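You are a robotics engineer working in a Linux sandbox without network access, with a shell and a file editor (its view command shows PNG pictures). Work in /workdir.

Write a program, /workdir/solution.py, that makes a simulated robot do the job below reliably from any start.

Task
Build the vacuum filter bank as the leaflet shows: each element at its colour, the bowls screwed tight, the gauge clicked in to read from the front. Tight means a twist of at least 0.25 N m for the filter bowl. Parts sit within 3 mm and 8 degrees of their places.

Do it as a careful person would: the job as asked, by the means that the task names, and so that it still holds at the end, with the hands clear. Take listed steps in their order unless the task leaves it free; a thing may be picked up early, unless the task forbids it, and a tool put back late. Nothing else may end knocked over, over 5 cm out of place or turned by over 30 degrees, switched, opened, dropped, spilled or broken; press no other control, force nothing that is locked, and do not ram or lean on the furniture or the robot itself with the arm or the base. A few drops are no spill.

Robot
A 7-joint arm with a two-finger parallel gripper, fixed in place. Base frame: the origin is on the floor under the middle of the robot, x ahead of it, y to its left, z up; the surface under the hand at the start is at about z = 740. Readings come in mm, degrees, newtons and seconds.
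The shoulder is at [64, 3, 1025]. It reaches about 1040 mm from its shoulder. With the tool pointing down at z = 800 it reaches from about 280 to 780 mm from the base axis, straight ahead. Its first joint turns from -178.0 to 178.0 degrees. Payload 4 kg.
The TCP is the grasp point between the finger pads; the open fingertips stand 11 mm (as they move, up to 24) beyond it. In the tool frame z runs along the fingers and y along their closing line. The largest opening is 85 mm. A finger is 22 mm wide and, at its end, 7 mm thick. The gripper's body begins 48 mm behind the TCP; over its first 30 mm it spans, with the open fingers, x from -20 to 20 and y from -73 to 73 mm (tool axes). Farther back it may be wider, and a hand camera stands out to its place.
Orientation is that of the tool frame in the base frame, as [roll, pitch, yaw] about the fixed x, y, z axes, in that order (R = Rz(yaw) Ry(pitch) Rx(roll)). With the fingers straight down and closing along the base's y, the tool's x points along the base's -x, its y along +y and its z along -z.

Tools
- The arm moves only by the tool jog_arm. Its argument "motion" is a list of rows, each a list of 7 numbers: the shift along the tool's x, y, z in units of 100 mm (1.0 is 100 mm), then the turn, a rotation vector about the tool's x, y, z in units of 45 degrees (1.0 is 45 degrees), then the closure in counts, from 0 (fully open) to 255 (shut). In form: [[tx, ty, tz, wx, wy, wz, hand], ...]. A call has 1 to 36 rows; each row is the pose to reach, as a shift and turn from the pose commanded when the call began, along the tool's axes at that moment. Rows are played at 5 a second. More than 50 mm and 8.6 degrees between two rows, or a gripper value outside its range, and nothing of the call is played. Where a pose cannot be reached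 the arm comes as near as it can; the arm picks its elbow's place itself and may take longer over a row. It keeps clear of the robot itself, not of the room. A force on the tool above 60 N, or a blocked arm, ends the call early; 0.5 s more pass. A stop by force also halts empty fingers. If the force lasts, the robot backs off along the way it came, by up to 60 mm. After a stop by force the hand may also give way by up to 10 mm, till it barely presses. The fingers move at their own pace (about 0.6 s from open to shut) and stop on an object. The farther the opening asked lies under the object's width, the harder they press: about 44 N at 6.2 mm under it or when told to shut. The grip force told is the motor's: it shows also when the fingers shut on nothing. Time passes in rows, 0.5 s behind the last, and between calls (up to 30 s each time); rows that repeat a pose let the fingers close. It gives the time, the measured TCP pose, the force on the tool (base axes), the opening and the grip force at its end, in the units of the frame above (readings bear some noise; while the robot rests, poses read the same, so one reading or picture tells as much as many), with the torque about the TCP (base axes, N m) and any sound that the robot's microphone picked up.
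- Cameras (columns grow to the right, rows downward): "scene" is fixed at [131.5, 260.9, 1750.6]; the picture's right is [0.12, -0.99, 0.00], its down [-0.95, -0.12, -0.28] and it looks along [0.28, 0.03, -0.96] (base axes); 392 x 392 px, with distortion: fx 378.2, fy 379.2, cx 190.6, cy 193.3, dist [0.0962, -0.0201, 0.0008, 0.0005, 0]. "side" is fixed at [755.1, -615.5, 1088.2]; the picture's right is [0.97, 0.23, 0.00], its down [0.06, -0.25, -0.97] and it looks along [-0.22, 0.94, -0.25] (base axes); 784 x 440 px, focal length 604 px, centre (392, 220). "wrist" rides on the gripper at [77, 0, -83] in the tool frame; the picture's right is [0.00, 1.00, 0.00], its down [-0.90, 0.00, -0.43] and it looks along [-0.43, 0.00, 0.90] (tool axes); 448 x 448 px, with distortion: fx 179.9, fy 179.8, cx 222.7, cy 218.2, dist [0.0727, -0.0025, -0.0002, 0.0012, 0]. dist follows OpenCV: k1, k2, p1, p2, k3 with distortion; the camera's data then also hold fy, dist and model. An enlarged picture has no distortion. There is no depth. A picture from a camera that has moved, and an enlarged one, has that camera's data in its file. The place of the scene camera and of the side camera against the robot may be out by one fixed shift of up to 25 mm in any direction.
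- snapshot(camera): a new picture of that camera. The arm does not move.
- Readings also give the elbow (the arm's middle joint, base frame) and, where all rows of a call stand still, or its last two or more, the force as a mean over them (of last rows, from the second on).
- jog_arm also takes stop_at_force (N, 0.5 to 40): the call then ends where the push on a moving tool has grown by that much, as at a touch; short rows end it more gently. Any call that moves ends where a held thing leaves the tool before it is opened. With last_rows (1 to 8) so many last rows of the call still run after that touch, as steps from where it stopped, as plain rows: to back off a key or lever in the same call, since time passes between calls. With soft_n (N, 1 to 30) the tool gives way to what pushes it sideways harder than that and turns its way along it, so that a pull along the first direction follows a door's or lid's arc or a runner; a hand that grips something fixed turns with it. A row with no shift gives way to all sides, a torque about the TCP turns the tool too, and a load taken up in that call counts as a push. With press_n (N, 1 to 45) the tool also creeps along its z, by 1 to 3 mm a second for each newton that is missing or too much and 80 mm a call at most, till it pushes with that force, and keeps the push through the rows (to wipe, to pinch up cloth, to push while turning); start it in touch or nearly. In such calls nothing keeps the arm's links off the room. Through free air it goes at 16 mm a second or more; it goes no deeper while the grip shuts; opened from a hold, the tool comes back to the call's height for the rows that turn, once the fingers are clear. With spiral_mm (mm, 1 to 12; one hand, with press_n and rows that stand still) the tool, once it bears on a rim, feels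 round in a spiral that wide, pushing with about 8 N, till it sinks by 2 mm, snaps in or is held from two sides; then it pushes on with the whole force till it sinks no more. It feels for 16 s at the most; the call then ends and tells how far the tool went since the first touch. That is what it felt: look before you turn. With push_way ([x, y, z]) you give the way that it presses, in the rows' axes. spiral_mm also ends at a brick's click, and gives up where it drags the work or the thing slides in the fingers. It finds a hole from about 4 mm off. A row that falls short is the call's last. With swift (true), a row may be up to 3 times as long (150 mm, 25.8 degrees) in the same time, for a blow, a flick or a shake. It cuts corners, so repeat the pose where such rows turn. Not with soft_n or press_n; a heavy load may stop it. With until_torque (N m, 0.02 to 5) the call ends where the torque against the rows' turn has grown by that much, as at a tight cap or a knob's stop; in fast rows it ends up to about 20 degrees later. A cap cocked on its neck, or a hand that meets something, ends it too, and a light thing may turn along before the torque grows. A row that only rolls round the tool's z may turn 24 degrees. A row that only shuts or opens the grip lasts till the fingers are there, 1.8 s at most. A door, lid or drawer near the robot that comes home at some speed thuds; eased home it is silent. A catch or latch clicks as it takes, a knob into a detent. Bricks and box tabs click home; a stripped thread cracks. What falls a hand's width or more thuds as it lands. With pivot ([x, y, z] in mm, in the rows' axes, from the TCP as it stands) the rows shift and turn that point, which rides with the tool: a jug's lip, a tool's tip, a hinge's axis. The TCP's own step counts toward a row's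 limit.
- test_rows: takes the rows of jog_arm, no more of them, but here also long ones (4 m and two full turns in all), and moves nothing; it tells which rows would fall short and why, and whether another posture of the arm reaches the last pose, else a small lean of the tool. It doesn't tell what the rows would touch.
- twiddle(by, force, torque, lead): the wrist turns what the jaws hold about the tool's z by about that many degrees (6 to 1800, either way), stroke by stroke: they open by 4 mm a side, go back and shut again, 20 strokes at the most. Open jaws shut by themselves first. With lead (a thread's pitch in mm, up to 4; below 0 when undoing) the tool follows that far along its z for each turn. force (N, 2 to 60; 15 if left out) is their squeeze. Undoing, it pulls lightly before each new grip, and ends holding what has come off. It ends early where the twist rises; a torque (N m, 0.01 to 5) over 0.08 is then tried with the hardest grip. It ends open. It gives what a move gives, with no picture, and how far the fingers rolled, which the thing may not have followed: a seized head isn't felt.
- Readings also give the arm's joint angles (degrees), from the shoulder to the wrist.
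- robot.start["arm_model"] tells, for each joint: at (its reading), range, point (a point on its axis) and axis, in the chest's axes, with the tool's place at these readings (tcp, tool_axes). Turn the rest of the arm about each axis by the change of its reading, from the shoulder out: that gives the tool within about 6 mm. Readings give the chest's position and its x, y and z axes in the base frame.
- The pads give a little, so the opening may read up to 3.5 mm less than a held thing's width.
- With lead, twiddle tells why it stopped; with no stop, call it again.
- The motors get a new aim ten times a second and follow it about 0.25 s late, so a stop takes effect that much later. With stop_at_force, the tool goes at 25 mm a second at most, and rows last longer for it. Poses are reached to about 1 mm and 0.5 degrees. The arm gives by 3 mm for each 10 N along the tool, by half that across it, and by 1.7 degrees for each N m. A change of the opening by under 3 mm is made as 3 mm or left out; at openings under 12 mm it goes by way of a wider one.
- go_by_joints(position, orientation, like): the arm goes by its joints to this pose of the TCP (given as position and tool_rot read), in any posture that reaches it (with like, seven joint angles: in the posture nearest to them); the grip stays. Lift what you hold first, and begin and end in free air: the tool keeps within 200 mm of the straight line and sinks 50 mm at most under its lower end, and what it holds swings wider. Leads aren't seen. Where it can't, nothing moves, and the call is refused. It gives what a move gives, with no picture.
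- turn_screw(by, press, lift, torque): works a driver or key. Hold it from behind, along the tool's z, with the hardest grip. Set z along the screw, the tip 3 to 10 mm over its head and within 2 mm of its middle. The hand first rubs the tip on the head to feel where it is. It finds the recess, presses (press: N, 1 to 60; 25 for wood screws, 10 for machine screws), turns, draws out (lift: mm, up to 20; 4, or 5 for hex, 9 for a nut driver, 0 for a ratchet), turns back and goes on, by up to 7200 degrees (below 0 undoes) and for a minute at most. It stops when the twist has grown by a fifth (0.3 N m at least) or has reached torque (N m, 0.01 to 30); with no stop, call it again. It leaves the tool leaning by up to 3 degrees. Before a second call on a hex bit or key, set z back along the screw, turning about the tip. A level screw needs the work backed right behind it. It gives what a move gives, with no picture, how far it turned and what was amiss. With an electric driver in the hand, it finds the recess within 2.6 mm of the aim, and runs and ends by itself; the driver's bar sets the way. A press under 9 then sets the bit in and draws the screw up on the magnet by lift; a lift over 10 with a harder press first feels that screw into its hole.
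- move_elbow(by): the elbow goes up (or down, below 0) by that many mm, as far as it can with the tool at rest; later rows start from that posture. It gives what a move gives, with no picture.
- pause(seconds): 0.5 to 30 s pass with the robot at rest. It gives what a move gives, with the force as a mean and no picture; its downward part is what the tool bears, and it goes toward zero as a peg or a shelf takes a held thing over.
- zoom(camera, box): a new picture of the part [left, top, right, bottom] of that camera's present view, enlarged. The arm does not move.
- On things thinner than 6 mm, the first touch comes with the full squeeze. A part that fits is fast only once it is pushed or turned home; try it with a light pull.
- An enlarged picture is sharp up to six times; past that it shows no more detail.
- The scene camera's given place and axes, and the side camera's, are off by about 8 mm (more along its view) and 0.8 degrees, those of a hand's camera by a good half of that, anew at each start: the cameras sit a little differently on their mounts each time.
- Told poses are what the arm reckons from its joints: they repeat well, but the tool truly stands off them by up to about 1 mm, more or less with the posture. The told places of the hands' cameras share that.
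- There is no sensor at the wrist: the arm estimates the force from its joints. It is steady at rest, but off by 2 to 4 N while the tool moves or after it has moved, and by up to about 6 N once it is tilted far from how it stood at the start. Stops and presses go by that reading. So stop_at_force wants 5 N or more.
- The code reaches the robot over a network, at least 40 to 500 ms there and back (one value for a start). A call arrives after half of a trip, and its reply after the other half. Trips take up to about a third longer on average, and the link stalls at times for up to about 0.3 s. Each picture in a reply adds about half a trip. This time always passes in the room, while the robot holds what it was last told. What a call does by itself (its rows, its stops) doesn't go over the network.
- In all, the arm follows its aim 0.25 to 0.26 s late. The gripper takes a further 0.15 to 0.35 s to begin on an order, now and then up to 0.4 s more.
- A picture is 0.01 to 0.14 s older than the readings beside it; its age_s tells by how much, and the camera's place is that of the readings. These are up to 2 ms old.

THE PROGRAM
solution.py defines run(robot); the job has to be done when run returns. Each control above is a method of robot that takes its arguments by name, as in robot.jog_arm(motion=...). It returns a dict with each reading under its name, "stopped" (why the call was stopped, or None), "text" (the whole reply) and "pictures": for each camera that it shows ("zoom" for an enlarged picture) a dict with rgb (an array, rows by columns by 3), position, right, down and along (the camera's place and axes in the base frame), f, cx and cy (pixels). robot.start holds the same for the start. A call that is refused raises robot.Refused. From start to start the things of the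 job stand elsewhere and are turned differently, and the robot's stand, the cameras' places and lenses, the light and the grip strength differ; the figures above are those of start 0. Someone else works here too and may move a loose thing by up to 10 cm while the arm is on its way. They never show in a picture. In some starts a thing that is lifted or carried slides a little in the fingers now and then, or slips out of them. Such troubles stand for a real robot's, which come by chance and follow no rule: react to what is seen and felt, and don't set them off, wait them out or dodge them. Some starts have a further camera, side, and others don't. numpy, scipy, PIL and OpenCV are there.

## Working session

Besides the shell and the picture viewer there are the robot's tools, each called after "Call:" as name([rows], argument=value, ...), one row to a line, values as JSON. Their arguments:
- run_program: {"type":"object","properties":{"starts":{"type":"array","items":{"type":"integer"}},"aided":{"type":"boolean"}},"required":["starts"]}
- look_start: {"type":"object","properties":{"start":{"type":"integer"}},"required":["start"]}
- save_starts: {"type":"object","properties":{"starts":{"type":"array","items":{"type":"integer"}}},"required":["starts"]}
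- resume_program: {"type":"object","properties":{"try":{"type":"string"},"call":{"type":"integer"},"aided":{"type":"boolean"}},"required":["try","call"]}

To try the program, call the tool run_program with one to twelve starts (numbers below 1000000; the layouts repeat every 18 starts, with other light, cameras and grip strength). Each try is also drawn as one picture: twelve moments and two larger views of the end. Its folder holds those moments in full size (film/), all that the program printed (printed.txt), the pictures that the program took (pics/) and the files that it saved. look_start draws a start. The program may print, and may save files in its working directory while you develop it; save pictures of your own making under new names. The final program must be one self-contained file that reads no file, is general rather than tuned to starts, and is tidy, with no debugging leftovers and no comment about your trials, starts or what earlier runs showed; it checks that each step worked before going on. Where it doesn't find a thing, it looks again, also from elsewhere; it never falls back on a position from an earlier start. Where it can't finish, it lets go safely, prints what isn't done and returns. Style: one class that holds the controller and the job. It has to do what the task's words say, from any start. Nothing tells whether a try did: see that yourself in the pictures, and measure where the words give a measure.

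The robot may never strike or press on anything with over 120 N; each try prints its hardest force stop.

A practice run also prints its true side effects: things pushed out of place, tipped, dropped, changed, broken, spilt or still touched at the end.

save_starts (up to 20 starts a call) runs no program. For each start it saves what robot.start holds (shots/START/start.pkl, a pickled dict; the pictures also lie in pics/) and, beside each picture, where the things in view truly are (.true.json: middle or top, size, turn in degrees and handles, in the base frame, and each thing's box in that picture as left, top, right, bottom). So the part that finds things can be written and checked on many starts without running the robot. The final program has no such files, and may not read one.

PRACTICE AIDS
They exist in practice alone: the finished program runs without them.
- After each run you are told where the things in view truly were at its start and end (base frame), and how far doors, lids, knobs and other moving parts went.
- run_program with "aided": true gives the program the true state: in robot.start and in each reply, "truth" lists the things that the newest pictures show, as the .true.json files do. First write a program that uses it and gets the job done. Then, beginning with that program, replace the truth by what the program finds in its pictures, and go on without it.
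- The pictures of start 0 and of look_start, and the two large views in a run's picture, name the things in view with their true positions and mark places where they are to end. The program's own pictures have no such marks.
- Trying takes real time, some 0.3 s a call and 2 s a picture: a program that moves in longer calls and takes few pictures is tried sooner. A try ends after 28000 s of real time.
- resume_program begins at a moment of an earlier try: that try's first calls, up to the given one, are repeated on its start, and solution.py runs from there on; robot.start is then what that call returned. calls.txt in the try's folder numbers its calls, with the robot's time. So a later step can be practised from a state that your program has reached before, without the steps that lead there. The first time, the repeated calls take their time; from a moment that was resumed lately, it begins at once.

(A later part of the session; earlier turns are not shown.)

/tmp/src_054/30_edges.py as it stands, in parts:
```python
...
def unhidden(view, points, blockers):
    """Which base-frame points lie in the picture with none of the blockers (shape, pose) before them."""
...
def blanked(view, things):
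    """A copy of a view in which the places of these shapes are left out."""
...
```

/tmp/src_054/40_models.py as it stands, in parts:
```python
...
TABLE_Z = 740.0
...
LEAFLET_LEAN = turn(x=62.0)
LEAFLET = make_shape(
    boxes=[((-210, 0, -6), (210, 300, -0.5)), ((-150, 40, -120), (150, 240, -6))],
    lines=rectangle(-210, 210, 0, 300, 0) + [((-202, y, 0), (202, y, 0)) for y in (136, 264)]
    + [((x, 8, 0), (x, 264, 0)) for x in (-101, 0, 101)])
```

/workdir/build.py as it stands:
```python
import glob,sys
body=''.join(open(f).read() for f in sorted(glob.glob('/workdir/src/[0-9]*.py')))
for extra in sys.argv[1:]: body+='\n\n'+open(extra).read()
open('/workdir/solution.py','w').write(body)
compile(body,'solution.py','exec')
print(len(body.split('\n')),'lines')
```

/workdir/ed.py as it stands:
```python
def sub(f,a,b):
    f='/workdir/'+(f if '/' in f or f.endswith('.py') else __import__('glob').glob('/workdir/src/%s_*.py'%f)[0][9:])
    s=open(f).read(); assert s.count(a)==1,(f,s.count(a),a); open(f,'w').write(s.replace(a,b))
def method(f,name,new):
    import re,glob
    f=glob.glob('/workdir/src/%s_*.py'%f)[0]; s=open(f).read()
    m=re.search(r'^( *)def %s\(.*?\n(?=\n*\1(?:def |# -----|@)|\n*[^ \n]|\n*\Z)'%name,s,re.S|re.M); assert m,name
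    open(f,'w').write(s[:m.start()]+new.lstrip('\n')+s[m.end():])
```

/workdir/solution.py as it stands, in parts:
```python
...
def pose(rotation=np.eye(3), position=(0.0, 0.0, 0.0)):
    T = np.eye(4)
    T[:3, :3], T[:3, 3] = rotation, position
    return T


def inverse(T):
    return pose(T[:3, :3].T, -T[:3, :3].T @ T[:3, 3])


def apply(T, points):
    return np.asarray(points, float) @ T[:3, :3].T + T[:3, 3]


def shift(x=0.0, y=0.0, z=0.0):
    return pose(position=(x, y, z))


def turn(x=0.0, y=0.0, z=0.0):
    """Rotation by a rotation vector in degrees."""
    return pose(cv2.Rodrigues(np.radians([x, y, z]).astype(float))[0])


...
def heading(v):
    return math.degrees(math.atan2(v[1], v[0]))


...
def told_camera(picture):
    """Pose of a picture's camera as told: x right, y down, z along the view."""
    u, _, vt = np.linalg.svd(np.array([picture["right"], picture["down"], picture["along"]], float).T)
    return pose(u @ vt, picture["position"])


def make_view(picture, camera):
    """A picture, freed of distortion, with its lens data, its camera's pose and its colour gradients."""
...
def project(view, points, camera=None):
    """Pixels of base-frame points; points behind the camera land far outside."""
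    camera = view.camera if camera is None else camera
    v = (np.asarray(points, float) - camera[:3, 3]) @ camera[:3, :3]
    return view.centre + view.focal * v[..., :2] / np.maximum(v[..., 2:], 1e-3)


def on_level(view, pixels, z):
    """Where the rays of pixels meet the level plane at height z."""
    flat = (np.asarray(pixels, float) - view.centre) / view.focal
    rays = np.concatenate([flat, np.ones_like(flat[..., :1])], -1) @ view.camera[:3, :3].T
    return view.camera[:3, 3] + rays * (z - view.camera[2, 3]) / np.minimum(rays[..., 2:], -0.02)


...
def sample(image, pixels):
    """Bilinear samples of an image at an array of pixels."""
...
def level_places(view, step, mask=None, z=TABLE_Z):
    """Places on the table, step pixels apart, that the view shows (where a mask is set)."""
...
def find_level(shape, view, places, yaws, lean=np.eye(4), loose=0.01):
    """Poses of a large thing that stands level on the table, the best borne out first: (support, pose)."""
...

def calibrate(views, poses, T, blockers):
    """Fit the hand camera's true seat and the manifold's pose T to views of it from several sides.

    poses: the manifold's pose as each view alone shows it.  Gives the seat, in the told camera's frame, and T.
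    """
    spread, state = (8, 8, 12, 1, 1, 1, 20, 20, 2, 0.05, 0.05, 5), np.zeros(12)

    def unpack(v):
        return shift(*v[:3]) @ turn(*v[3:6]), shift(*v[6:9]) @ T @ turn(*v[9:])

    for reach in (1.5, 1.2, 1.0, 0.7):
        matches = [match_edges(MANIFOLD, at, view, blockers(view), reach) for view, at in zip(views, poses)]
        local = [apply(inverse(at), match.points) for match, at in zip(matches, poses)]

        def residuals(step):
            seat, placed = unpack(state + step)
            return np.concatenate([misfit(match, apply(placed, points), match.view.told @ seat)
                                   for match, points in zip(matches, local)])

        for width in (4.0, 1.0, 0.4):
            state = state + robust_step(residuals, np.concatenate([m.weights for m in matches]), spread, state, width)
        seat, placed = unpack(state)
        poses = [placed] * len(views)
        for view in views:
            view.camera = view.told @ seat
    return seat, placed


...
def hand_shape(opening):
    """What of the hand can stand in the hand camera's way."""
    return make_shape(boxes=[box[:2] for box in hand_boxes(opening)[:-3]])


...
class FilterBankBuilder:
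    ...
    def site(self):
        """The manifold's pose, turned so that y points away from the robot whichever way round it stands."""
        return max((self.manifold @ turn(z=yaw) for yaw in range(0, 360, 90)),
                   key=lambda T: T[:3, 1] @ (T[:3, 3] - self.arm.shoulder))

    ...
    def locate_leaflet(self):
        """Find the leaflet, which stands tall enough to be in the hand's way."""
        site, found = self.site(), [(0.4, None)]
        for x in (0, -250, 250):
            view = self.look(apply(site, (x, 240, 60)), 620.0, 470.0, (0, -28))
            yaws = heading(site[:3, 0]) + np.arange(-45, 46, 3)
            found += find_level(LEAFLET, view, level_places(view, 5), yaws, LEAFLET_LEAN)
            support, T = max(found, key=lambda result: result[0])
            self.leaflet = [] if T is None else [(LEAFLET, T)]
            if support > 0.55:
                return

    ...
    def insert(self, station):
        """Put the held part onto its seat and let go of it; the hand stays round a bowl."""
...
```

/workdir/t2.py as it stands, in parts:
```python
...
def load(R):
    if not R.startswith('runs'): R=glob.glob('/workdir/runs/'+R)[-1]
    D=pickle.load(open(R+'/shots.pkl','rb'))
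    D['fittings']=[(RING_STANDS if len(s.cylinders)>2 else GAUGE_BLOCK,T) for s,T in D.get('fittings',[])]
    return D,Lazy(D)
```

```bash
cd /workdir && cat src/90_run.py
```

```text
    # ------------------------------------------------------------ the whole job

    def fitted(self, kind, station):
        """The part of that kind that has been placed at a station, or None."""
        placed = [part for part in self.parts if part.placed and part.kind is kind and part.station == station]
        return placed[0] if placed else None

    def open_seats(self):
        """The seats still to fill, as (kind, station), in the leaflet's order."""
        return [(kind, station) for kind in KINDS for station in kind.stations
                if not (self.fitted(kind, station) and self.fitted(kind, station).done)]

    def candidates(self, kind, station):
        """The loose parts that suit a seat, the handiest first; of rings, one that leans and could be upset."""
        loose = [part for part in self.parts if not part.placed and part.kind is kind]
        return sorted((part for part in loose if part.station in (None, station)),
                      key=lambda part: (part.mishaps, (part.pose[2, 2] < 0.99) != (kind is RING)))

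    def seek(self, kind, station):
        """A loose part for a seat, or None if it turns out to be filled.

        What has gone astray is looked for first; if that does not help, all loose things are looked for anew.
        """
        seat = middle_of(kind, self.manifold @ seat_of(kind, station))
        if self.lacking(kind) and self.astray is not None and np.linalg.norm((self.astray - seat)[:2]) < 30.0:
            self.persist(self.examine, kind, seat)
        if self.astray is not None or not self.candidates(kind, station):
            self.survey()
        if not self.candidates(kind, station) and not self.fitted(kind, station):
            self.parts, self.boards, self.fittings = [part for part in self.parts if part.placed], [], []
            self.survey(thorough=True)
        if self.fitted(kind, station):
            return None
        if not self.candidates(kind, station):
            self.vain_searches += 1
            raise RuntimeError(f"no {kind.name} is to be seen")
        return self.candidates(kind, station)[0]

    def fetch(self, kind, station):
        """Get a part for a seat into the hand, along its axis; one that lies or is far off is set up first."""
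        suits = any(self.held is part for part in self.candidates(kind, station))
        if self.held and not (suits and self.held.grip.direct and self.held.mishaps < 2):
            self.set_down()
        part = self.held
        for _ in range(6):
            part = part or self.seek(kind, station)
            if self.held or not part:
                return
            part.mishaps += 1
            grip = self.plan_grip(part)
            if grip is None:
                if part is self.candidates(kind, station)[0]:
                    self.make_way(part)
                else:
                    part = None
                continue
            self.pick(part, grip)
            part.mishaps = 0
            if not grip.direct:
                part = self.set_down()
        if not self.held:
            raise RuntimeError(f"the {kind.name} does not come to stand within reach")

    def install(self, kind, station):
        """Fill a seat, or go on with the part that is on it."""
        if self.manifold_lost:
            self.regain_manifold()
        if not self.fitted(kind, station):
            self.fetch(kind, station)
        elif self.held:
            self.set_down()
        part = self.fitted(kind, station) or self.held
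        if not part.placed:
            part.mishaps += 1
            self.insert(station)
            part.done = self.secure(part)
        elif kind in (TUBE, ELEMENT):
            part.done = part.done or self.verify(part)
        elif not part.done:
            (self.centre_ring if kind is RING else self.hover_over)(part)
            part.done = self.secure(part)
        if not part.done:
            self.forget(part)
            raise RuntimeError(f"the {kind.name} is not home")

    def recover(self):
        """After a step has failed: draw the hand back, and straighten the arm where it could not reach."""
        cramped = "out of reach" in self.reply["text"]
        if self.around is not None:
            opening, self.around = self.around, None
            self.set_jaws(opening)
            self.play(pace([self.tool, self.tool @ shift(z=-60.0)], 12.0))
        rise = CARRY_Z - apply(self.tool, self.bulk()[:, :3])[:, 2].min()
        if rise > 1.0:
            self.play(pace([self.tool, self.risen(self.tool[2, 3] + rise)], 12.0))
        if cramped:
            self.unfold()

    def persist(self, step, *arguments, tries=1):
        """Try a step; each time it fails, say why and get ready to try again.  Tells whether it worked."""
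        for _ in range(tries):
            try:
                step(*arguments)
                return True
            except (RuntimeError, ValueError, self.robot.Refused) as trouble:
                print(f"trouble: {trouble}")
            try:
                self.recover()
            except (RuntimeError, ValueError, self.robot.Refused) as trouble:
                print(f"trouble in backing off: {trouble}")
        return False

    def review(self):
        """Look over the finished bank; what is not at its seat counts as not done."""
        if self.manifold_lost:
            self.regain_manifold()
        for part in self.parts:
            if part.kind in (BOWL, GAUGE) and part.done:
                part.done = self.verify(part)

    def build(self):
        """Do the job; gives the seats that are left open."""
        steps = (self.unfold, self.locate_manifold, self.calibrate_camera, self.calibrate_jaws, self.locate_leaflet)
        if not all(self.persist(step, tries=3) for step in steps):
            return self.open_seats()
        self.persist(self.survey)
        failures = collections.Counter()
        while self.open_seats():
            kind = self.open_seats()[0][0]
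            station = min((station for other, station in self.open_seats() if other is kind),
                          key=lambda station: failures[kind.name, station] // 3)
            if failures[kind.name, station] >= PATIENCE:
                return self.open_seats()
            self.persist(self.install, kind, station)
            failures[kind.name, station] += 1
        self.persist(self.review, tries=3)
        return self.open_seats()

    def finish(self):
        """Put down what the hand still holds, and take it clear of the work."""
        if self.held and not self.persist(self.set_down) and self.held:
            self.persist(self.drop_off)
        self.persist(self.move, self.risen(SAFE_Z - 100.0))


def run(robot):
    builder = FilterBankBuilder(robot)
    undone = builder.build()
    builder.finish()
    for kind, station in undone:
        print(f"not done: the {kind.name}" + ("" if kind is GAUGE else f" of station {station + 1}"))
    if not undone:
        print("the filter bank is built")
```

```bash
cd /workdir && cat src/20_cam.py; grep -n "LEAFLET" src/*.py | head; sed -n '/^LEAFLET/,+4p' src/40_models.py; cat runs/061_start120/pics/008_zoom.json; python3 - <<'E'
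import json,glob,numpy as np,cv2
P=np.array([413,706,765.])
out=[]
for f in sorted(glob.glob('/workdir/runs/061_start120/pics/*_zoom.json')):
    d=json.load(open(f))
    v=P-np.array(d['position'])
    z=v@np.array(d['along'])
    if z<=0: continue
    x=d['cx']+d['f']*(v@np.array(d['right']))/z; y=d['cy']+d['f']*(v@np.array(d['down']))/z
    if 0<x<448 and 0<y<448:
        out.append((f,x,y,z))
print(len(out))
for o in out[:30]: print(o[0][-14:],np.round(o[1:]))
ims=[]
for f,x,y,z in out[:8]:
    im=cv2.imread(f[:-4]+'png'); cv2.circle(im,(int(x),int(y)),30,(0,0,255),1); cv2.putText(im,f[-13:-5],(5,20),0,0.6,(0,255,255),2); ims.append(im)
while len(ims)<8: ims.append(np.zeros_like(ims[0]))
cv2.imwrite('/workdir/v/a.png',np.vstack([np.hstack(ims[:4]),np.hstack(ims[4:])]))
E
```

```text
# ---------------------------------------------------------------- cameras

def told_camera(picture):
    """Pose of a picture's camera as told: x right, y down, z along the view."""
    u, _, vt = np.linalg.svd(np.array([picture["right"], picture["down"], picture["along"]], float).T)
    return pose(u @ vt, picture["position"])


def make_view(picture, camera):
    """A picture, freed of distortion, with its lens data, its camera's pose and its colour gradients."""
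    rgb = np.asarray(picture["rgb"], np.float32)
    focal = np.array([picture["f"], picture.get("fy", picture["f"])], float)
    centre = np.array([picture["cx"], picture["cy"]], float) - 0.5
    shown = np.ones(rgb.shape[:2], np.float32)
    if "dist" in picture:
        lens = np.array([[focal[0], 0, centre[0]], [0, focal[1], centre[1]], [0, 0, 1]])
        maps = cv2.initUndistortRectifyMap(lens, np.array(picture["dist"], float), None, lens,
                                           rgb.shape[1::-1], cv2.CV_32FC1)
        rgb = cv2.remap(rgb, *maps, cv2.INTER_LINEAR, borderMode=cv2.BORDER_REPLICATE)
        shown = cv2.remap(shown, *maps, cv2.INTER_NEAREST)
    tone = cv2.GaussianBlur(np.sqrt(rgb + 4.0), (0, 0), 0.8)
    gx, gy = (cv2.Scharr(tone, cv2.CV_32F, dx, 1 - dx, scale=1 / 32) for dx in (1, 0))
    grain = float(np.percentile(np.sqrt((gx ** 2 + gy ** 2).sum(2)), 35))
    return Record(rgb=rgb, open=shown, gx=gx, gy=gy, faint=max(0.06, 2.2 * grain), camera=camera,
                  size=np.array(rgb.shape[1::-1]), focal=focal, centre=centre)


def project(view, points, camera=None):
    """Pixels of base-frame points; points behind the camera land far outside."""
    camera = view.camera if camera is None else camera
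    v = (np.asarray(points, float) - camera[:3, 3]) @ camera[:3, :3]
    return view.centre + view.focal * v[..., :2] / np.maximum(v[..., 2:], 1e-3)


def on_level(view, pixels, z):
    """Where the rays of pixels meet the level plane at height z."""
    flat = (np.asarray(pixels, float) - view.centre) / view.focal
    rays = np.concatenate([flat, np.ones_like(flat[..., :1])], -1) @ view.camera[:3, :3].T
    return view.camera[:3, 3] + rays * (z - view.camera[2, 3]) / np.minimum(rays[..., 2:], -0.02)


def inside(view, pixels, margin=2.0):
    return np.all((pixels >= margin) & (pixels <= view.size - 1 - margin), axis=-1)


def sample(image, pixels):
    """Bilinear samples of an image at an array of pixels."""
    flat = np.clip(pixels, -1e4, 1e4).reshape(1, -1, 2).astype(np.float32)
    parts = [cv2.remap(image, flat[:, k:k + 30000], None, cv2.INTER_LINEAR, borderMode=cv2.BORDER_REPLICATE)[0]
             for k in range(0, flat.shape[1], 30000)]
    values = np.concatenate(parts) if parts else np.zeros((0,) + image.shape[2:], image.dtype)
    return values.reshape(pixels.shape[:-1] + image.shape[2:])
src/40_models.py:38:LEAFLET_LEAN = turn(x=62.0)
src/40_models.py:39:LEAFLET = make_shape(
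src/75_scene.py:54:            found += find_level(LEAFLET, view, level_places(view, 5), yaws, LEAFLET_LEAN)
src/75_scene.py:56:            self.leaflet = [] if T is None else [(LEAFLET, T)]
LEAFLET_LEAN = turn(x=62.0)
LEAFLET = make_shape(
    boxes=[((-210, 0, -6), (210, 300, -0.5)), ((-150, 40, -120), (150, 240, -6))],
    lines=rectangle(-210, 210, 0, 300, 0) + [((-202, y, 0), (202, y, 0)) for y in (136, 264)]
    + [((x, 8, 0), (x, 264, 0)) for x in (-101, 0, 101)])
{"position": [436.2, 298.6, 1203.4], "right": [0.6211, -0.7838, -0.0025], "down": [-0.7071, -0.5618, 0.4295], "along": [-0.338, -0.2649, -0.9031], "f": 444.0, "cx": 224.7, "cy": 408.9, "age_s": 0.03}39
/028_zoom.json [ 34. 196. 478.]
/031_zoom.json [227. 168. 480.]
1020_zoom.json [386. 172. 323.]
1035_zoom.json [445. 397. 312.]
/111_zoom.json [386. 172. 323.]
/127_zoom.json [444. 394. 312.]
/164_zoom.json [388. 232. 467.]
/166_zoom.json [425. 252. 432.]
/214_zoom.json [  3. 394. 366.]
/260_zoom.json [386. 172. 323.]
/275_zoom.json [444. 396. 311.]
/329_zoom.json [387. 172. 322.]
/344_zoom.json [441. 394. 313.]
/357_zoom.json [386. 171. 323.]
/376_zoom.json [443. 395. 315.]
/418_zoom.json [386. 172. 322.]
/437_zoom.json [444. 396. 312.]
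/460_zoom.json [387. 171. 320.]
/475_zoom.json [444. 396. 312.]
/525_zoom.json [386. 171. 323.]
/544_zoom.json [443. 394. 316.]
/564_zoom.json [387. 172. 325.]
/579_zoom.json [443. 396. 311.]
/629_zoom.json [387. 173. 322.]
/651_zoom.json [444. 395. 312.]
/664_zoom.json [388. 172. 323.]
/678_zoom.json [442. 396. 314.]
/724_zoom.json [386. 173. 325.]
/746_zoom.json [444. 395. 311.]
/759_zoom.json [387. 173. 322.]
```

View /workdir/v/a.png

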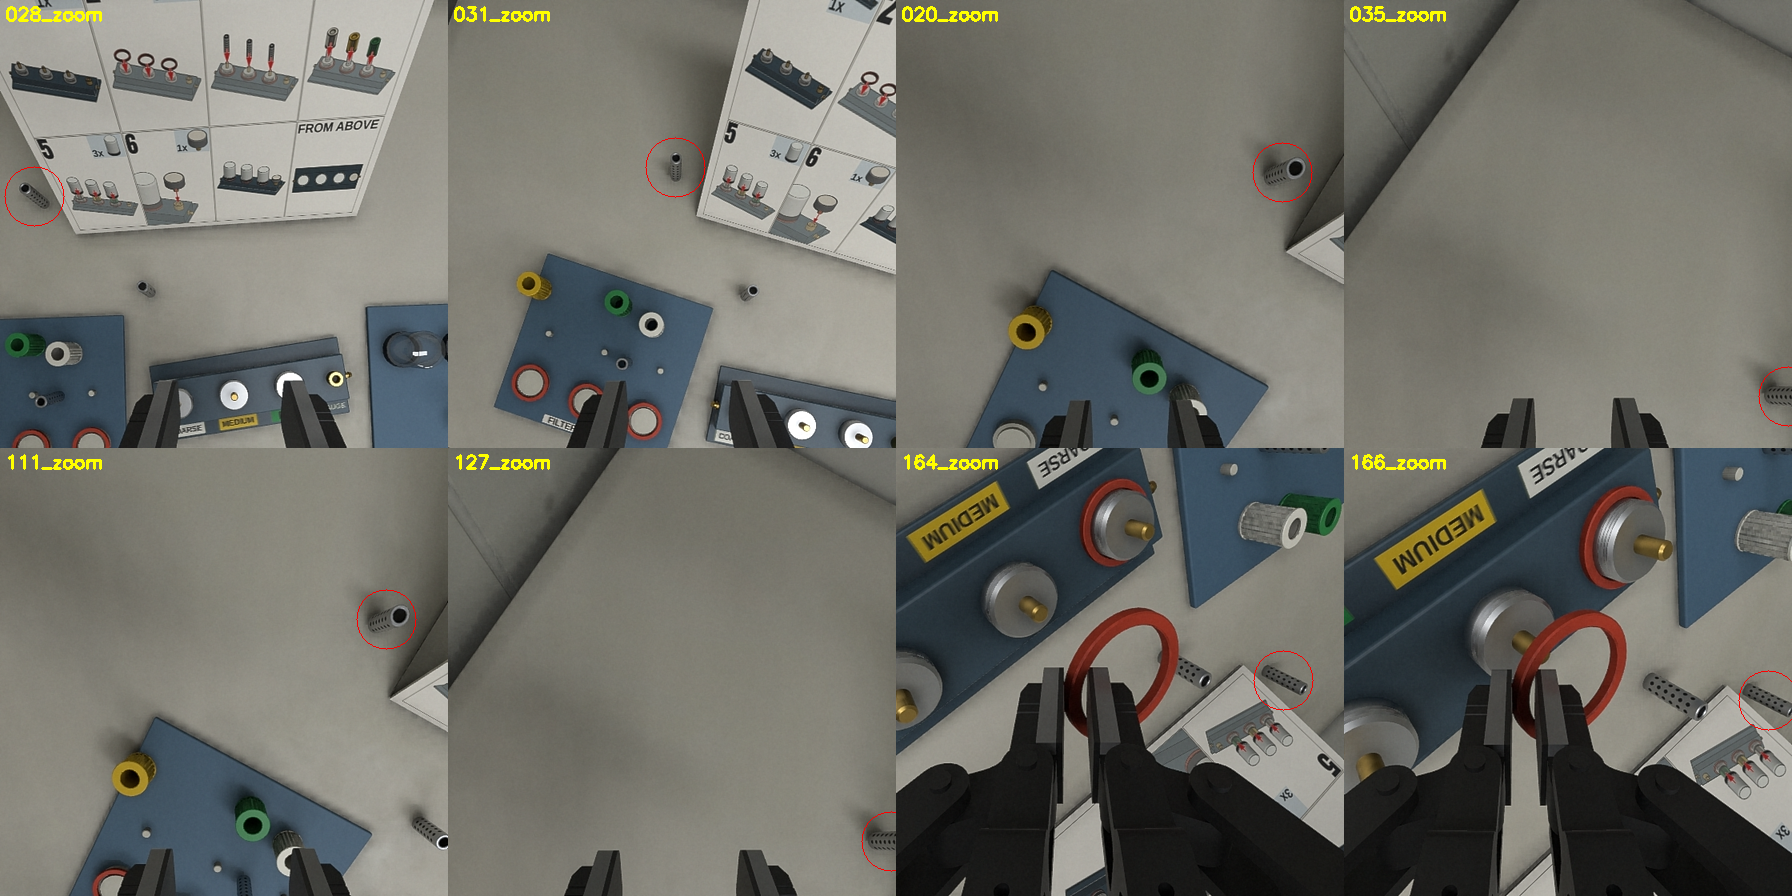

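```bash
cd /workdir && grep -n "def blanked" -A14 src/30_edges.py; grep -n "def hidden_by" -A32 src/30_edges.py; cat src/40_models.py | tail -12; ls runs/061_start120/pics/*.png | sed 's/.*\///' | sort -n | head -30 | tr '\n' ' '; cat > /tmp/o120.py <<'E'
import sys,json,glob,time,numpy as np,cv2
sys.path.insert(0,'/workdir')
exec(open('/workdir/solution.py').read())
R='/workdir/runs/061_start120/pics/'
def pic(n):
    d=json.load(open(R+n+'.json')); d['rgb']=cv2.imread(R+n+'.png')[...,::-1].copy(); return d
st=pic('000_wrist')
mount=pose(np.array([[0,1,0],[-0.9,0,-0.43],[-0.43,0,0.9]]).T,(77,0,-83))
u,_,vt=np.linalg.svd(mount[:3,:3]); mount[:3,:3]=u@vt
def view(n,w=40):
    p=pic(n); v=make_view(p,told_camera(p)); v.told=v.camera; v.tool=v.camera@inverse(mount); v.hand=(hand_shape(w),v.tool); return v
M=shift(421,290,TABLE_Z)@turn(z=-38)
if __name__=='__main__':
    ims=[]
    for n in ['028_zoom','031_zoom','033_zoom','034_zoom']:
        try: v=view(n)
        except Exception as e: print(n,'none'); continue
        yaws=-38+np.arange(-45,46,3)
        res=find_level(LEAFLET,v,level_places(v,5),yaws,LEAFLET_LEAN)
        for s,T in res[:3]: print(n,round(s,2),np.round(T[:3,3]),round(heading(T[:3,0])))
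        T=res[0][1]
        v2=view('111_zoom'); b=blanked(v2,[(LEAFLET,T)])
        ims.append((v2.rgb*(0.3+0.7*b.open[...,None]))[...,::-1].astype(np.uint8))
    cv2.imwrite('/workdir/v/a.png',np.hstack(ims))
E
python3 /tmp/o120.py
```

```text
212:def blanked(view, things):
213-    """A copy of a view in which the places of these shapes are left out."""
214-    free = view.open.copy()
215-    for shape, T in things:
216-        pieces = [box_points(low, high, 40.0) for low, high in shape.boxes]
217-        pieces += [np.concatenate([circle_points(x, y, r, z, 16) for z in (bottom, top)])
218-                   for x, y, r, bottom, top in (*shape.cylinders, *shape.glass)]
219-        for points in (apply(T, piece) for piece in pieces):
220-            points = points[apply(inverse(view.camera), points)[:, 2] > 20.0]
221-            if len(points):
222-                hull = cv2.convexHull(project(view, points).round().astype(np.int32))
223-                cv2.fillConvexPoly(free, hull, 0.0)
224-                cv2.polylines(free, [hull], True, 0.0, int(min(3 + 2 * pixels_per_mm(view, points.mean(0)), 15)))
225-    return altered(view, open=free)
226-
47:def hidden_by(shape, points, eye, grow=-0.3):
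48-    """Which points have the shape between them and the eye (all in the shape's frame)."""
49-    ray = eye - points
50-    ray = np.where(np.abs(ray) < 1e-9, 1e-9, ray)
51-    hidden = np.zeros(len(points), bool)
52-    for x, y, r, bottom, top in shape.cylinders:
53-        a, b = (bottom - grow - points[:, 2]) / ray[:, 2], (top + grow - points[:, 2]) / ray[:, 2]
54-        enter, leave = np.maximum(np.minimum(a, b), 0.0), np.minimum(np.maximum(a, b), 1.0)
55-        flat = points[:, :2] - (x, y)
56-        nearest = -(flat * ray[:, :2]).sum(1) / (ray[:, :2] ** 2).sum(1)
57-        passed = np.stack([np.minimum(np.maximum(nearest, enter), leave), enter, leave])
58-        radii = np.linalg.norm(flat + passed[..., None] * ray[:, :2], axis=2)
59-        hidden |= (enter < leave) & (radii[0] < r + grow) & (radii.max(0) > shape.bore - grow)
60-    for low, high in shape.boxes:
61-        a, b = (low - grow - points) / ray, (high + grow - points) / ray
62-        hidden |= np.maximum(np.minimum(a, b).max(1), 0.0) < np.minimum(np.maximum(a, b).min(1), 1.0)
63-    return hidden
64-
65-
66-def outline(shape, eye):
67-    """The shape's edge points and tangents, with its silhouettes, and which of them the eye sees."""
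68-    points, tangents = [shape.points], [shape.tangents]
69-    for x, y, r, bottom, top in np.concatenate([shape.cylinders, shape.glass]):
70-        if top - bottom < 8.5:
71-            continue
72-        to_eye = eye[:2] - (x, y)
73-        distance = np.linalg.norm(to_eye)
74-        z = np.linspace(bottom + 1.5, top - 1.5, 5 if top - bottom < 25 else 14)
75-        for side in (-1, 1):
76-            a = math.atan2(to_eye[1], to_eye[0]) + side * math.acos(min(1.0, r / max(distance, 1e-6)))
77-            reach = r if distance > r + 0.1 * abs(eye[2]) else 0.0
78-            points.append(np.stack([np.full_like(z, x + reach * math.cos(a)),
79-                                    np.full_like(z, y + reach * math.sin(a)), z], 1))
BOARD_RIM = make_shape(boxes=[(start, (*end[:2], BOARD_TOP)) for start, end in rectangle(-130, 130, -120, 120, 0)])
BOARD_LABEL = ((-55, -117, 0), (55, -105, BOARD_TOP))
RING_STANDS = make_shape(
    cylinders=[c for x in (-85, 0, 85) for c in ((x, -66, 23, 8, 15), (x, -66, 18, 15, 21), (x, 8, 4.5, 8, 17.5))],
    circles=[(x, -66, 18.1, 21) for x in (-85, 0, 85)], boxes=[BOARD_LABEL])
GAUGE_BLOCK = make_shape(cylinders=[(0, -50, 17.5, 8, 22)], boxes=[BOARD_LABEL])

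LEAFLET_LEAN = turn(x=62.0)
LEAFLET = make_shape(
    boxes=[((-210, 0, -6), (210, 300, -0.5)), ((-150, 40, -120), (150, 240, -6))],
    lines=rectangle(-210, 210, 0, 300, 0) + [((-202, y, 0), (202, y, 0)) for y in (136, 264)]
    + [((x, 8, 0), (x, 264, 0)) for x in (-101, 0, 101)])
000_scene.png 000_side.png 000_wrist.png 005_wrist.png 008_zoom.png 011_zoom.png 013_zoom.png 016_zoom.png 018_zoom.png 021_zoom.png 023_zoom.png 026_zoom.png 028_zoom.png 031_zoom.png 034_zoom.png 037_zoom.png 039_zoom.png 042_zoom.png 045_zoom.png 047_zoom.png 050_zoom.png 052_zoom.png 055_zoom.png 057_zoom.png 060_zoom.png 062_zoom.png 065_zoom.png 067_zoom.png 070_zoom.png 072_zoom.png 028_zoom 0.62 [498. 569. 740.] -43
028_zoom 0.6 [566. 494. 740.] -44
028_zoom 0.49 [649. 426. 740.] -41
031_zoom 0.54 [573. 498. 740.] -42
031_zoom 0.53 [499. 566. 740.] -42
031_zoom 0.42 [564. 489. 740.] -44
033_zoom none
034_zoom 0.5 [644. 424. 740.] -42
034_zoom 0.5 [570. 492. 740.] -42
034_zoom 0.3 [562. 483. 740.] -42
```

View /workdir/v/a.png

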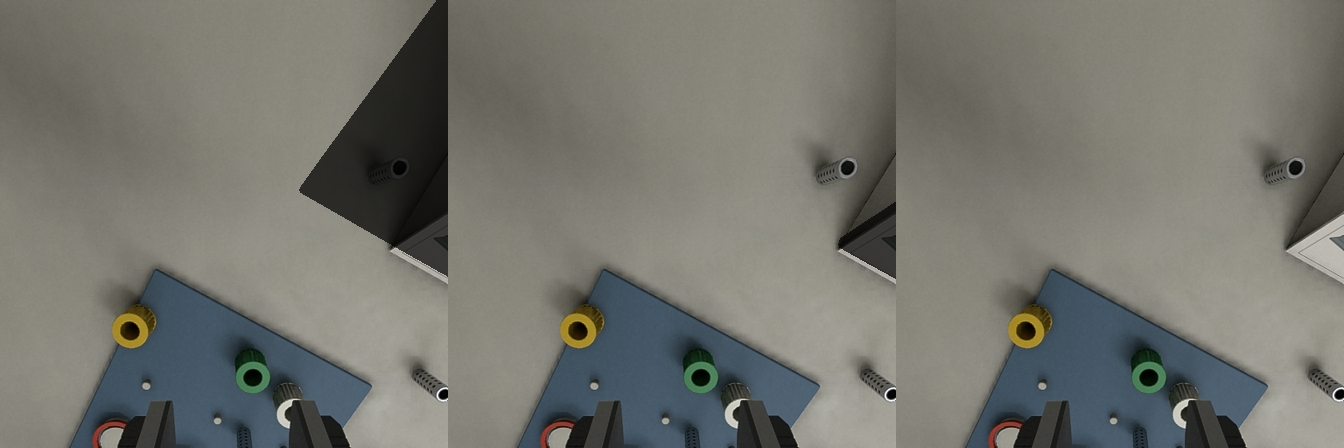

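```bash
cd /workdir && rm -rf /tmp/src_061 && cp -r src /tmp/src_061 && grep -n "def unhidden" -A12 src/30_edges.py; grep -n "def box_points" -A8 src/*.py; python3 - <<'E'
exec(open('/workdir/ed.py').read())
sub('40','''    + [((x, 8, 0), (x, 264, 0)) for x in (-101, 0, 101)])''','''    + [((x, 8, 0), (x, 264, 0)) for x in (-LEAFLET_COLUMN, 0, LEAFLET_COLUMN)])''')
sub('40','''LEAFLET_LEAN = turn(x=62.0)
''','''LEAFLET_LEAN, LEAFLET_COLUMN = turn(x=62.0), 101
LEAFLET_PRINT = np.array(list(itertools.product(range(-190, 191, 4), range(20, 253, 4), [0.0])))
''')
sub('50','''def calibrate(views, poses, T, blockers):''','''def find_leaflet(view, yaws):
    """Poses of the leaflet in a wide view: (support, pose).

    Its ruled lines fit nearly as well a column to either side; the pose that takes in the most print is the true one.
    """
    ink = (np.sqrt((view.gx ** 2 + view.gy ** 2).sum(2)) > 3 * view.faint).astype(np.float32)

    def printed(T):
        points = apply(T, LEAFLET_PRINT)
        return sample(ink, project(view, points)) @ unhidden(view, points, [view.hand])

    return [(support, max((T @ shift(x=k * LEAFLET_COLUMN) for k in (0, -1, 1, -2, 2)), key=printed))
            for support, T in find_level(LEAFLET, view, level_places(view, 5), yaws, LEAFLET_LEAN)[:1]]


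def calibrate(views, poses, T, blockers):''')
sub('75','''            yaws = heading(site[:3, 0]) + np.arange(-45, 46, 3)
            found += find_level(LEAFLET, view, level_places(view, 5), yaws, LEAFLET_LEAN)
''','''            found += find_leaflet(view, heading(site[:3, 0]) + np.arange(-45, 46, 3))
''')
E
python3 build.py; nproc; cat > /tmp/leaf.py <<'E'
import os
os.environ['OMP_NUM_THREADS']='1'
import sys,json,glob,time,re,numpy as np,cv2
exec(open('/workdir/solution.py').read())
mount=pose(np.array([[0,1,0],[-0.9,0,-0.43],[-0.43,0,0.9]]).T,(77,0,-83))
u,_,vt=np.linalg.svd(mount[:3,:3]); mount[:3,:3]=u@vt
def view(f,w=40):
    p=json.load(open(f)); p['rgb']=cv2.imread(f[:-4]+'png')[...,::-1].copy()
    v=make_view(p,told_camera(p)); v.told=v.camera; v.tool=v.camera@inverse(mount); v.hand=(hand_shape(w),v.tool); return v
def job(d):
    fs=sorted(glob.glob(d+'/pics/*_zoom.json'),key=lambda f:int(os.path.basename(f).split('_')[0]))[:16]
    ps=[np.array(json.load(open(f))['position']) for f in fs]
    k=next((k for k in range(5,len(ps)-1) if np.linalg.norm(ps[k]-ps[k-1])<4),None)
    if k is None: return None
    v=view(fs[k+1])
    c=on_level(v,v.size/2,800.)
    b=heading(c)
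    yaws=b-90+np.arange(-66,67,3)
    res=find_level(LEAFLET,v,level_places(v,5),yaws,LEAFLET_LEAN)
    if not res: return None
    s,T=res[0]
    ink=(np.sqrt((v.gx**2+v.gy**2).sum(2))>3*v.faint).astype(np.float32)
    def printed(T):
        points=apply(T,LEAFLET_PRINT); return sample(ink,project(v,points))@unhidden(v,points,[v.hand])
    sc=np.array([printed(T@shift(x=k*101)) for k in (-2,-1,0,1,2)])
    s2,T2=find_leaflet(v,yaws)[0]
    im=v.rgb[...,::-1].astype(np.uint8).copy()
    for P,col in ((T,(0,0,255)),(T2,(0,255,0))):
        cv2.polylines(im,[project(v,apply(P,[(-210,0,0),(210,0,0),(210,300,0),(-210,300,0)])).round().astype(np.int32)],True,col,2)
    cv2.putText(im,os.path.basename(d)[-8:],(5,30),0,1,(0,255,255),2)
    return d,s,sc,cv2.resize(im,(224,224),interpolation=cv2.INTER_AREA)
if __name__=='__main__':
    import multiprocessing as mp
    ds=sorted(glob.glob('/workdir/runs/061_*')+glob.glob('/workdir/runs/060_*')+glob.glob('/workdir/runs/054_*'))
    with mp.Pool(4) as p: rs=[r for r in p.map(job,ds) if r]
    for d,s,sc,_ in rs: print(os.path.basename(d),round(s,2),np.round(sc/sc.max(),2),int(sc.max()), 'SHIFT' if sc.argmax()!=2 else '')
    ims=[r[3] for r in rs]
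    while len(ims)%8: ims.append(np.zeros_like(ims[0]))
    cv2.imwrite('/workdir/v/a.png',np.vstack([np.hstack(ims[i:i+8]) for i in range(0,len(ims),8)]))
E
time python3 /tmp/leaf.py
```

```text
92:def unhidden(view, points, blockers):
93-    """Which base-frame points lie in the picture with none of the blockers (shape, pose) before them."""
94-    pixels = project(view, points)
95-    seen = inside(view, pixels) & (sample(view.open, pixels) > 0.5)
96-    for shape, T in blockers:
97-        back = inverse(T)
98-        seen[seen] = ~hidden_by(shape, apply(back, points[seen]), apply(back, view.camera[:3, 3]), grow=0.3)
99-    return seen
100-
101-
102-def visible_edges(shape, T, view, blockers=()):
103-    """Base-frame points and tangents of a placed shape's edges that show in a view, and their share."""
104-    points, tangents, seen = outline(shape, apply(inverse(T), view.camera[:3, 3]))
src/30_edges.py:10:def box_points(low, high, spacing):
src/30_edges.py-11-    marks = [np.linspace(a, b, 1 + math.ceil(abs(b - a) / spacing)) for a, b in zip(low, high)]
src/30_edges.py-12-    grid = np.stack(np.meshgrid(*marks), -1).reshape(-1, 3)
src/30_edges.py-13-    return grid[(np.isclose(grid, low) | np.isclose(grid, high)).any(1)]
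src/30_edges.py-14-
src/30_edges.py-15-
src/30_edges.py-16-def rectangle(x0, x1, y0, y1, z):
src/30_edges.py-17-    corners = [(x0, y0, z), (x1, y0, z), (x1, y1, z), (x0, y1, z)]
src/30_edges.py-18-    return list(zip(corners, corners[1:] + corners[:1]))
2196 lines
2
054_start100 0.66 [0.54 0.8  1.   0.79 0.54] 1902 
054_start101 0.53 [0.51 0.77 1.   0.8  0.56] 2049 
054_start104 0.74 [0.57 0.85 1.   0.76 0.52] 2018 
054_start108 0.56 [0.27 0.53 0.78 1.   0.79] 2241 SHIFT
054_start92 0.76 [0.54 0.79 1.   0.78 0.54] 1926 
054_start93 0.63 [0.5  0.79 1.   0.78 0.55] 1739 
054_start94 0.63 [0.82 1.   0.77 0.53 0.25] 1838 SHIFT
054_start95 0.55 [0.5  0.76 1.   0.82 0.62] 1932 
054_start96 0.58 [0.52 0.77 1.   0.83 0.58] 2002 
054_start97 0.58 [0.25 0.5  0.76 1.   0.83] 1658 SHIFT
054_start98 0.58 [0.57 0.84 1.   0.76 0.5 ] 2040 
054_start99 0.69 [0.49 0.77 1.   0.73 0.51] 1551 
060_start102 0.59 [0.32 0.56 0.84 1.   0.82] 1758 SHIFT
060_start103 0.43 [0.53 0.79 1.   0.79 0.56] 1940 
060_start105 0.58 [0.53 0.83 1.   0.73 0.48] 1756 
060_start106 0.62 [0.55 0.8  1.   0.79 0.53] 1959 
060_start107 0.52 [0.28 0.53 0.79 1.   0.82] 1886 SHIFT
060_start109 0.76 [0.49 0.76 1.   0.86 0.61] 1828 
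060_start110 0.66 [0.52 0.79 1.   0.78 0.53] 1678 
060_start111 0.59 [0.52 0.75 1.   0.86 0.59] 1977 
060_start112 0.71 [0.58 0.86 1.   0.76 0.49] 1927 
060_start113 0.54 [0.23 0.49 0.75 1.   0.85] 2079 SHIFT
060_start114 0.51 [0.23 0.48 0.73 1.   0.77] 1485 SHIFT
060_start92 0.76 [0.54 0.8  1.   0.78 0.53] 1921 
061_start115 0.63 [0.52 0.77 1.   0.81 0.57] 2088 
061_start116 0.41 [0.63 0.87 1.   0.67 0.44] 1652 
061_start117 0.55 [0.27 0.52 0.8  1.   0.79] 1883 SHIFT
061_start118 0.67 [0.53 0.79 1.   0.79 0.57] 2069 
061_start119 0.49 [0.5  0.75 1.   0.84 0.57] 1750 
061_start120 0.63 [0.58 0.82 1.   0.82 0.56] 1775 
061_start121 0.64 [0.48 0.76 1.   0.74 0.53] 1532 
061_start122 0.57 [0.58 0.81 1.   0.8  0.55] 1606 
061_start123 0.51 [0.52 0.8  1.   0.73 0.49] 1383 
061_start124 0.75 [0.56 0.8  1.   0.77 0.52] 2091 
061_start125 0.64 [0.53 0.79 1.   0.79 0.51] 2043 
061_start126 0.53 [0.52 0.73 1.   0.84 0.57] 1547 
real	1m18.382s
user	2m31.025s
sys	0m0.831s
```

View /workdir/v/a.png

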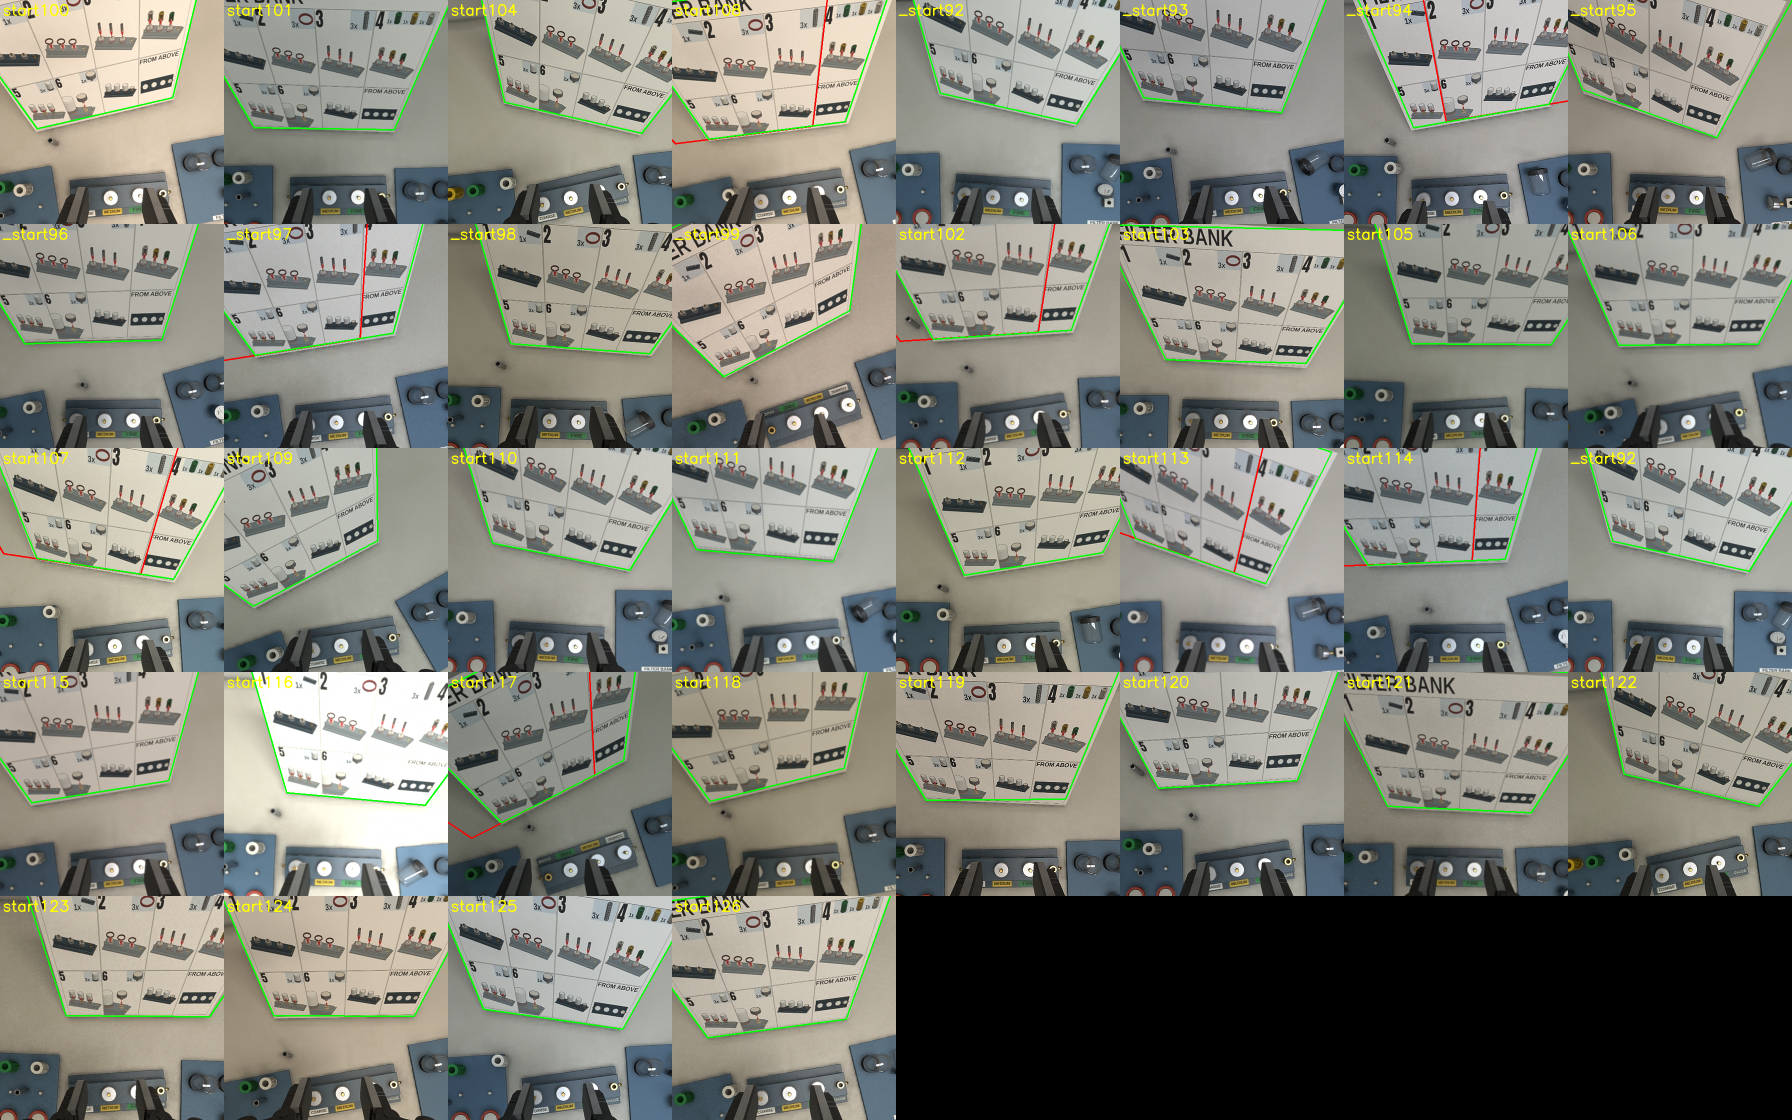

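```bash
cd /workdir && python3 - <<'E'
exec(open('/workdir/ed.py').read())
sub('50','''    Its ruled lines fit nearly as well a column to either side; the pose that takes in the most print is the true one.
''','''    Its ruled lines fit as well a column to either side; the true pose takes in the most print and the least bare table.
''')
sub('50','''        return sample(ink, project(view, points)) @ unhidden(view, points, [view.hand])
''','''        return (sample(ink, project(view, points)) - 0.15) @ unhidden(view, points, [view.hand])
''')
E
python3 build.py; awk 'length>120' solution.py; cat > /tmp/leaf2.py <<'E'
exec(open('/tmp/leaf.py').read().split("def job")[0])
def job(d):
    fs=sorted(glob.glob(d+'/pics/*_zoom.json'),key=lambda f:int(os.path.basename(f).split('_')[0]))[:18]
    js=[json.load(open(f)) for f in fs]
    ps=[np.array(j['position']) for j in js]
    k=next((k for k in range(5,len(ps)-1) if np.linalg.norm(ps[k]-ps[k-1])<4),None)
    out=[]; yaws=None
    for i in (1,2,3):
        if abs(js[k+i]['f']/js[k+1]['f']-1)>0.06 or ps[k+i][2]<1090: break
        v=view(fs[k+i])
        if yaws is None: yaws=heading(on_level(v,v.size/2,800.))-90+np.arange(-66,67,3)
        r=find_leaflet(v,yaws)
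        if r: 
            out.append((round(r[0][0],2),np.round(r[0][1][:2,3]).tolist(),round(heading(r[0][1][:3,0]))))
            if i==1: yaws=heading(r[0][1][:3,0])+np.arange(-45,46,3)
    return d,out
if __name__=='__main__':
    import multiprocessing as mp
    ds=sorted(glob.glob('/workdir/runs/061_*')+glob.glob('/workdir/runs/060_*'))
    with mp.Pool(2) as p:
        for d,o in p.map(job,ds): print(os.path.basename(d),o)
E
time python3 /tmp/leaf2.py
```

```text
2196 lines
060_start102 [(0.59, [574.0, 502.0], -43)]
060_start103 [(0.43, [613.0, 529.0], -47), (0.52, [611.0, 528.0], -49), (0.55, [610.0, 533.0], -49)]
060_start105 [(0.58, [587.0, 464.0], -43)]
060_start106 [(0.62, [700.0, -153.0], -101)]
060_start107 [(0.52, [673.0, -9.0], -102)]
060_start109 [(0.76, [692.0, -161.0], -81)]
060_start110 [(0.66, [578.0, 479.0], -59)]
060_start111 [(0.59, [679.0, 521.0], -59), (0.4, [694.0, 529.0], -58), (0.38, [734.0, 435.0], -58)]
060_start112 [(0.71, [633.0, 477.0], -35)]
060_start113 [(0.54, [538.0, 571.0], -67), (0.49, [535.0, 561.0], -69), (0.23, [526.0, 203.0], -49)]
060_start114 [(0.51, [656.0, 471.0], -54)]
060_start92 [(0.76, [576.0, 481.0], -60)]
061_start115 [(0.63, [651.0, 472.0], -45), (0.51, [574.0, 539.0], -44), (0.5, [711.0, 391.0], -44)]
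061_start116 [(0.41, [683.0, -42.0], -94), (0.35, [681.0, 61.0], -94), (0.33, [679.0, -41.0], -93)]
061_start117 [(0.55, [641.0, -194.0], -80), (0.34, [605.0, -95.0], -80), (0.46, [633.0, -194.0], -81)]
061_start118 [(0.67, [701.0, -93.0], -86)]
061_start119 [(0.49, [682.0, 38.0], -90), (0.58, [677.0, 40.0], -92)]
061_start120 [(0.63, [567.0, 495.0], -44), (0.53, [499.0, 566.0], -42), (0.56, [644.0, 426.0], -43)]
061_start121 [(0.64, [616.0, 529.0], -48), (0.55, [617.0, 531.0], -49), (0.5, [612.0, 528.0], -50)]
061_start122 [(0.57, [629.0, 420.0], -65)]
061_start123 [(0.51, [581.0, 464.0], -43), (0.37, [580.0, 464.0], -42), (0.55, [584.0, 465.0], -41)]
061_start124 [(0.75, [697.0, -151.0], -102)]
061_start125 [(0.64, [672.0, -6.0], -102)]
061_start126 [(0.53, [630.0, 382.0], -51)]
real	0m47.394s
user	1m26.428s
sys	0m0.548s
```

```bash
cd /workdir && python3 - <<'E'
import json,glob,os,numpy as np,cv2
R='/workdir/runs/061_start118/'
calls=[l.split() for l in open(R+'calls.txt') if l[0].isdigit()]
zs=[(int(c[0]),float(c[1])) for c in calls if c[3] in('zoom',)]
fs=sorted(glob.glob(R+'pics/*_zoom.png'),key=lambda f:int(os.path.basename(f).split('_')[0]))
print(len(zs),len(fs))
sel=[(f,z) for f,z in zip(fs,zs) if 780<z[1]<1480]
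print(len(sel))
ims=[]
for f,z in sel[:88]:
    im=cv2.resize(cv2.imread(f),(176,176),interpolation=cv2.INTER_AREA); cv2.putText(im,os.path.basename(f)[:3]+' %d'%z[1],(3,14),0,0.45,(0,255,255),1); ims.append(im)
while len(ims)%11: ims.append(np.zeros_like(ims[0]))
cv2.imwrite('/workdir/v/b.png',np.vstack([np.hstack(ims[i:i+11]) for i in range(0,len(ims),11)]))
E
```

```text
199 199
84
```

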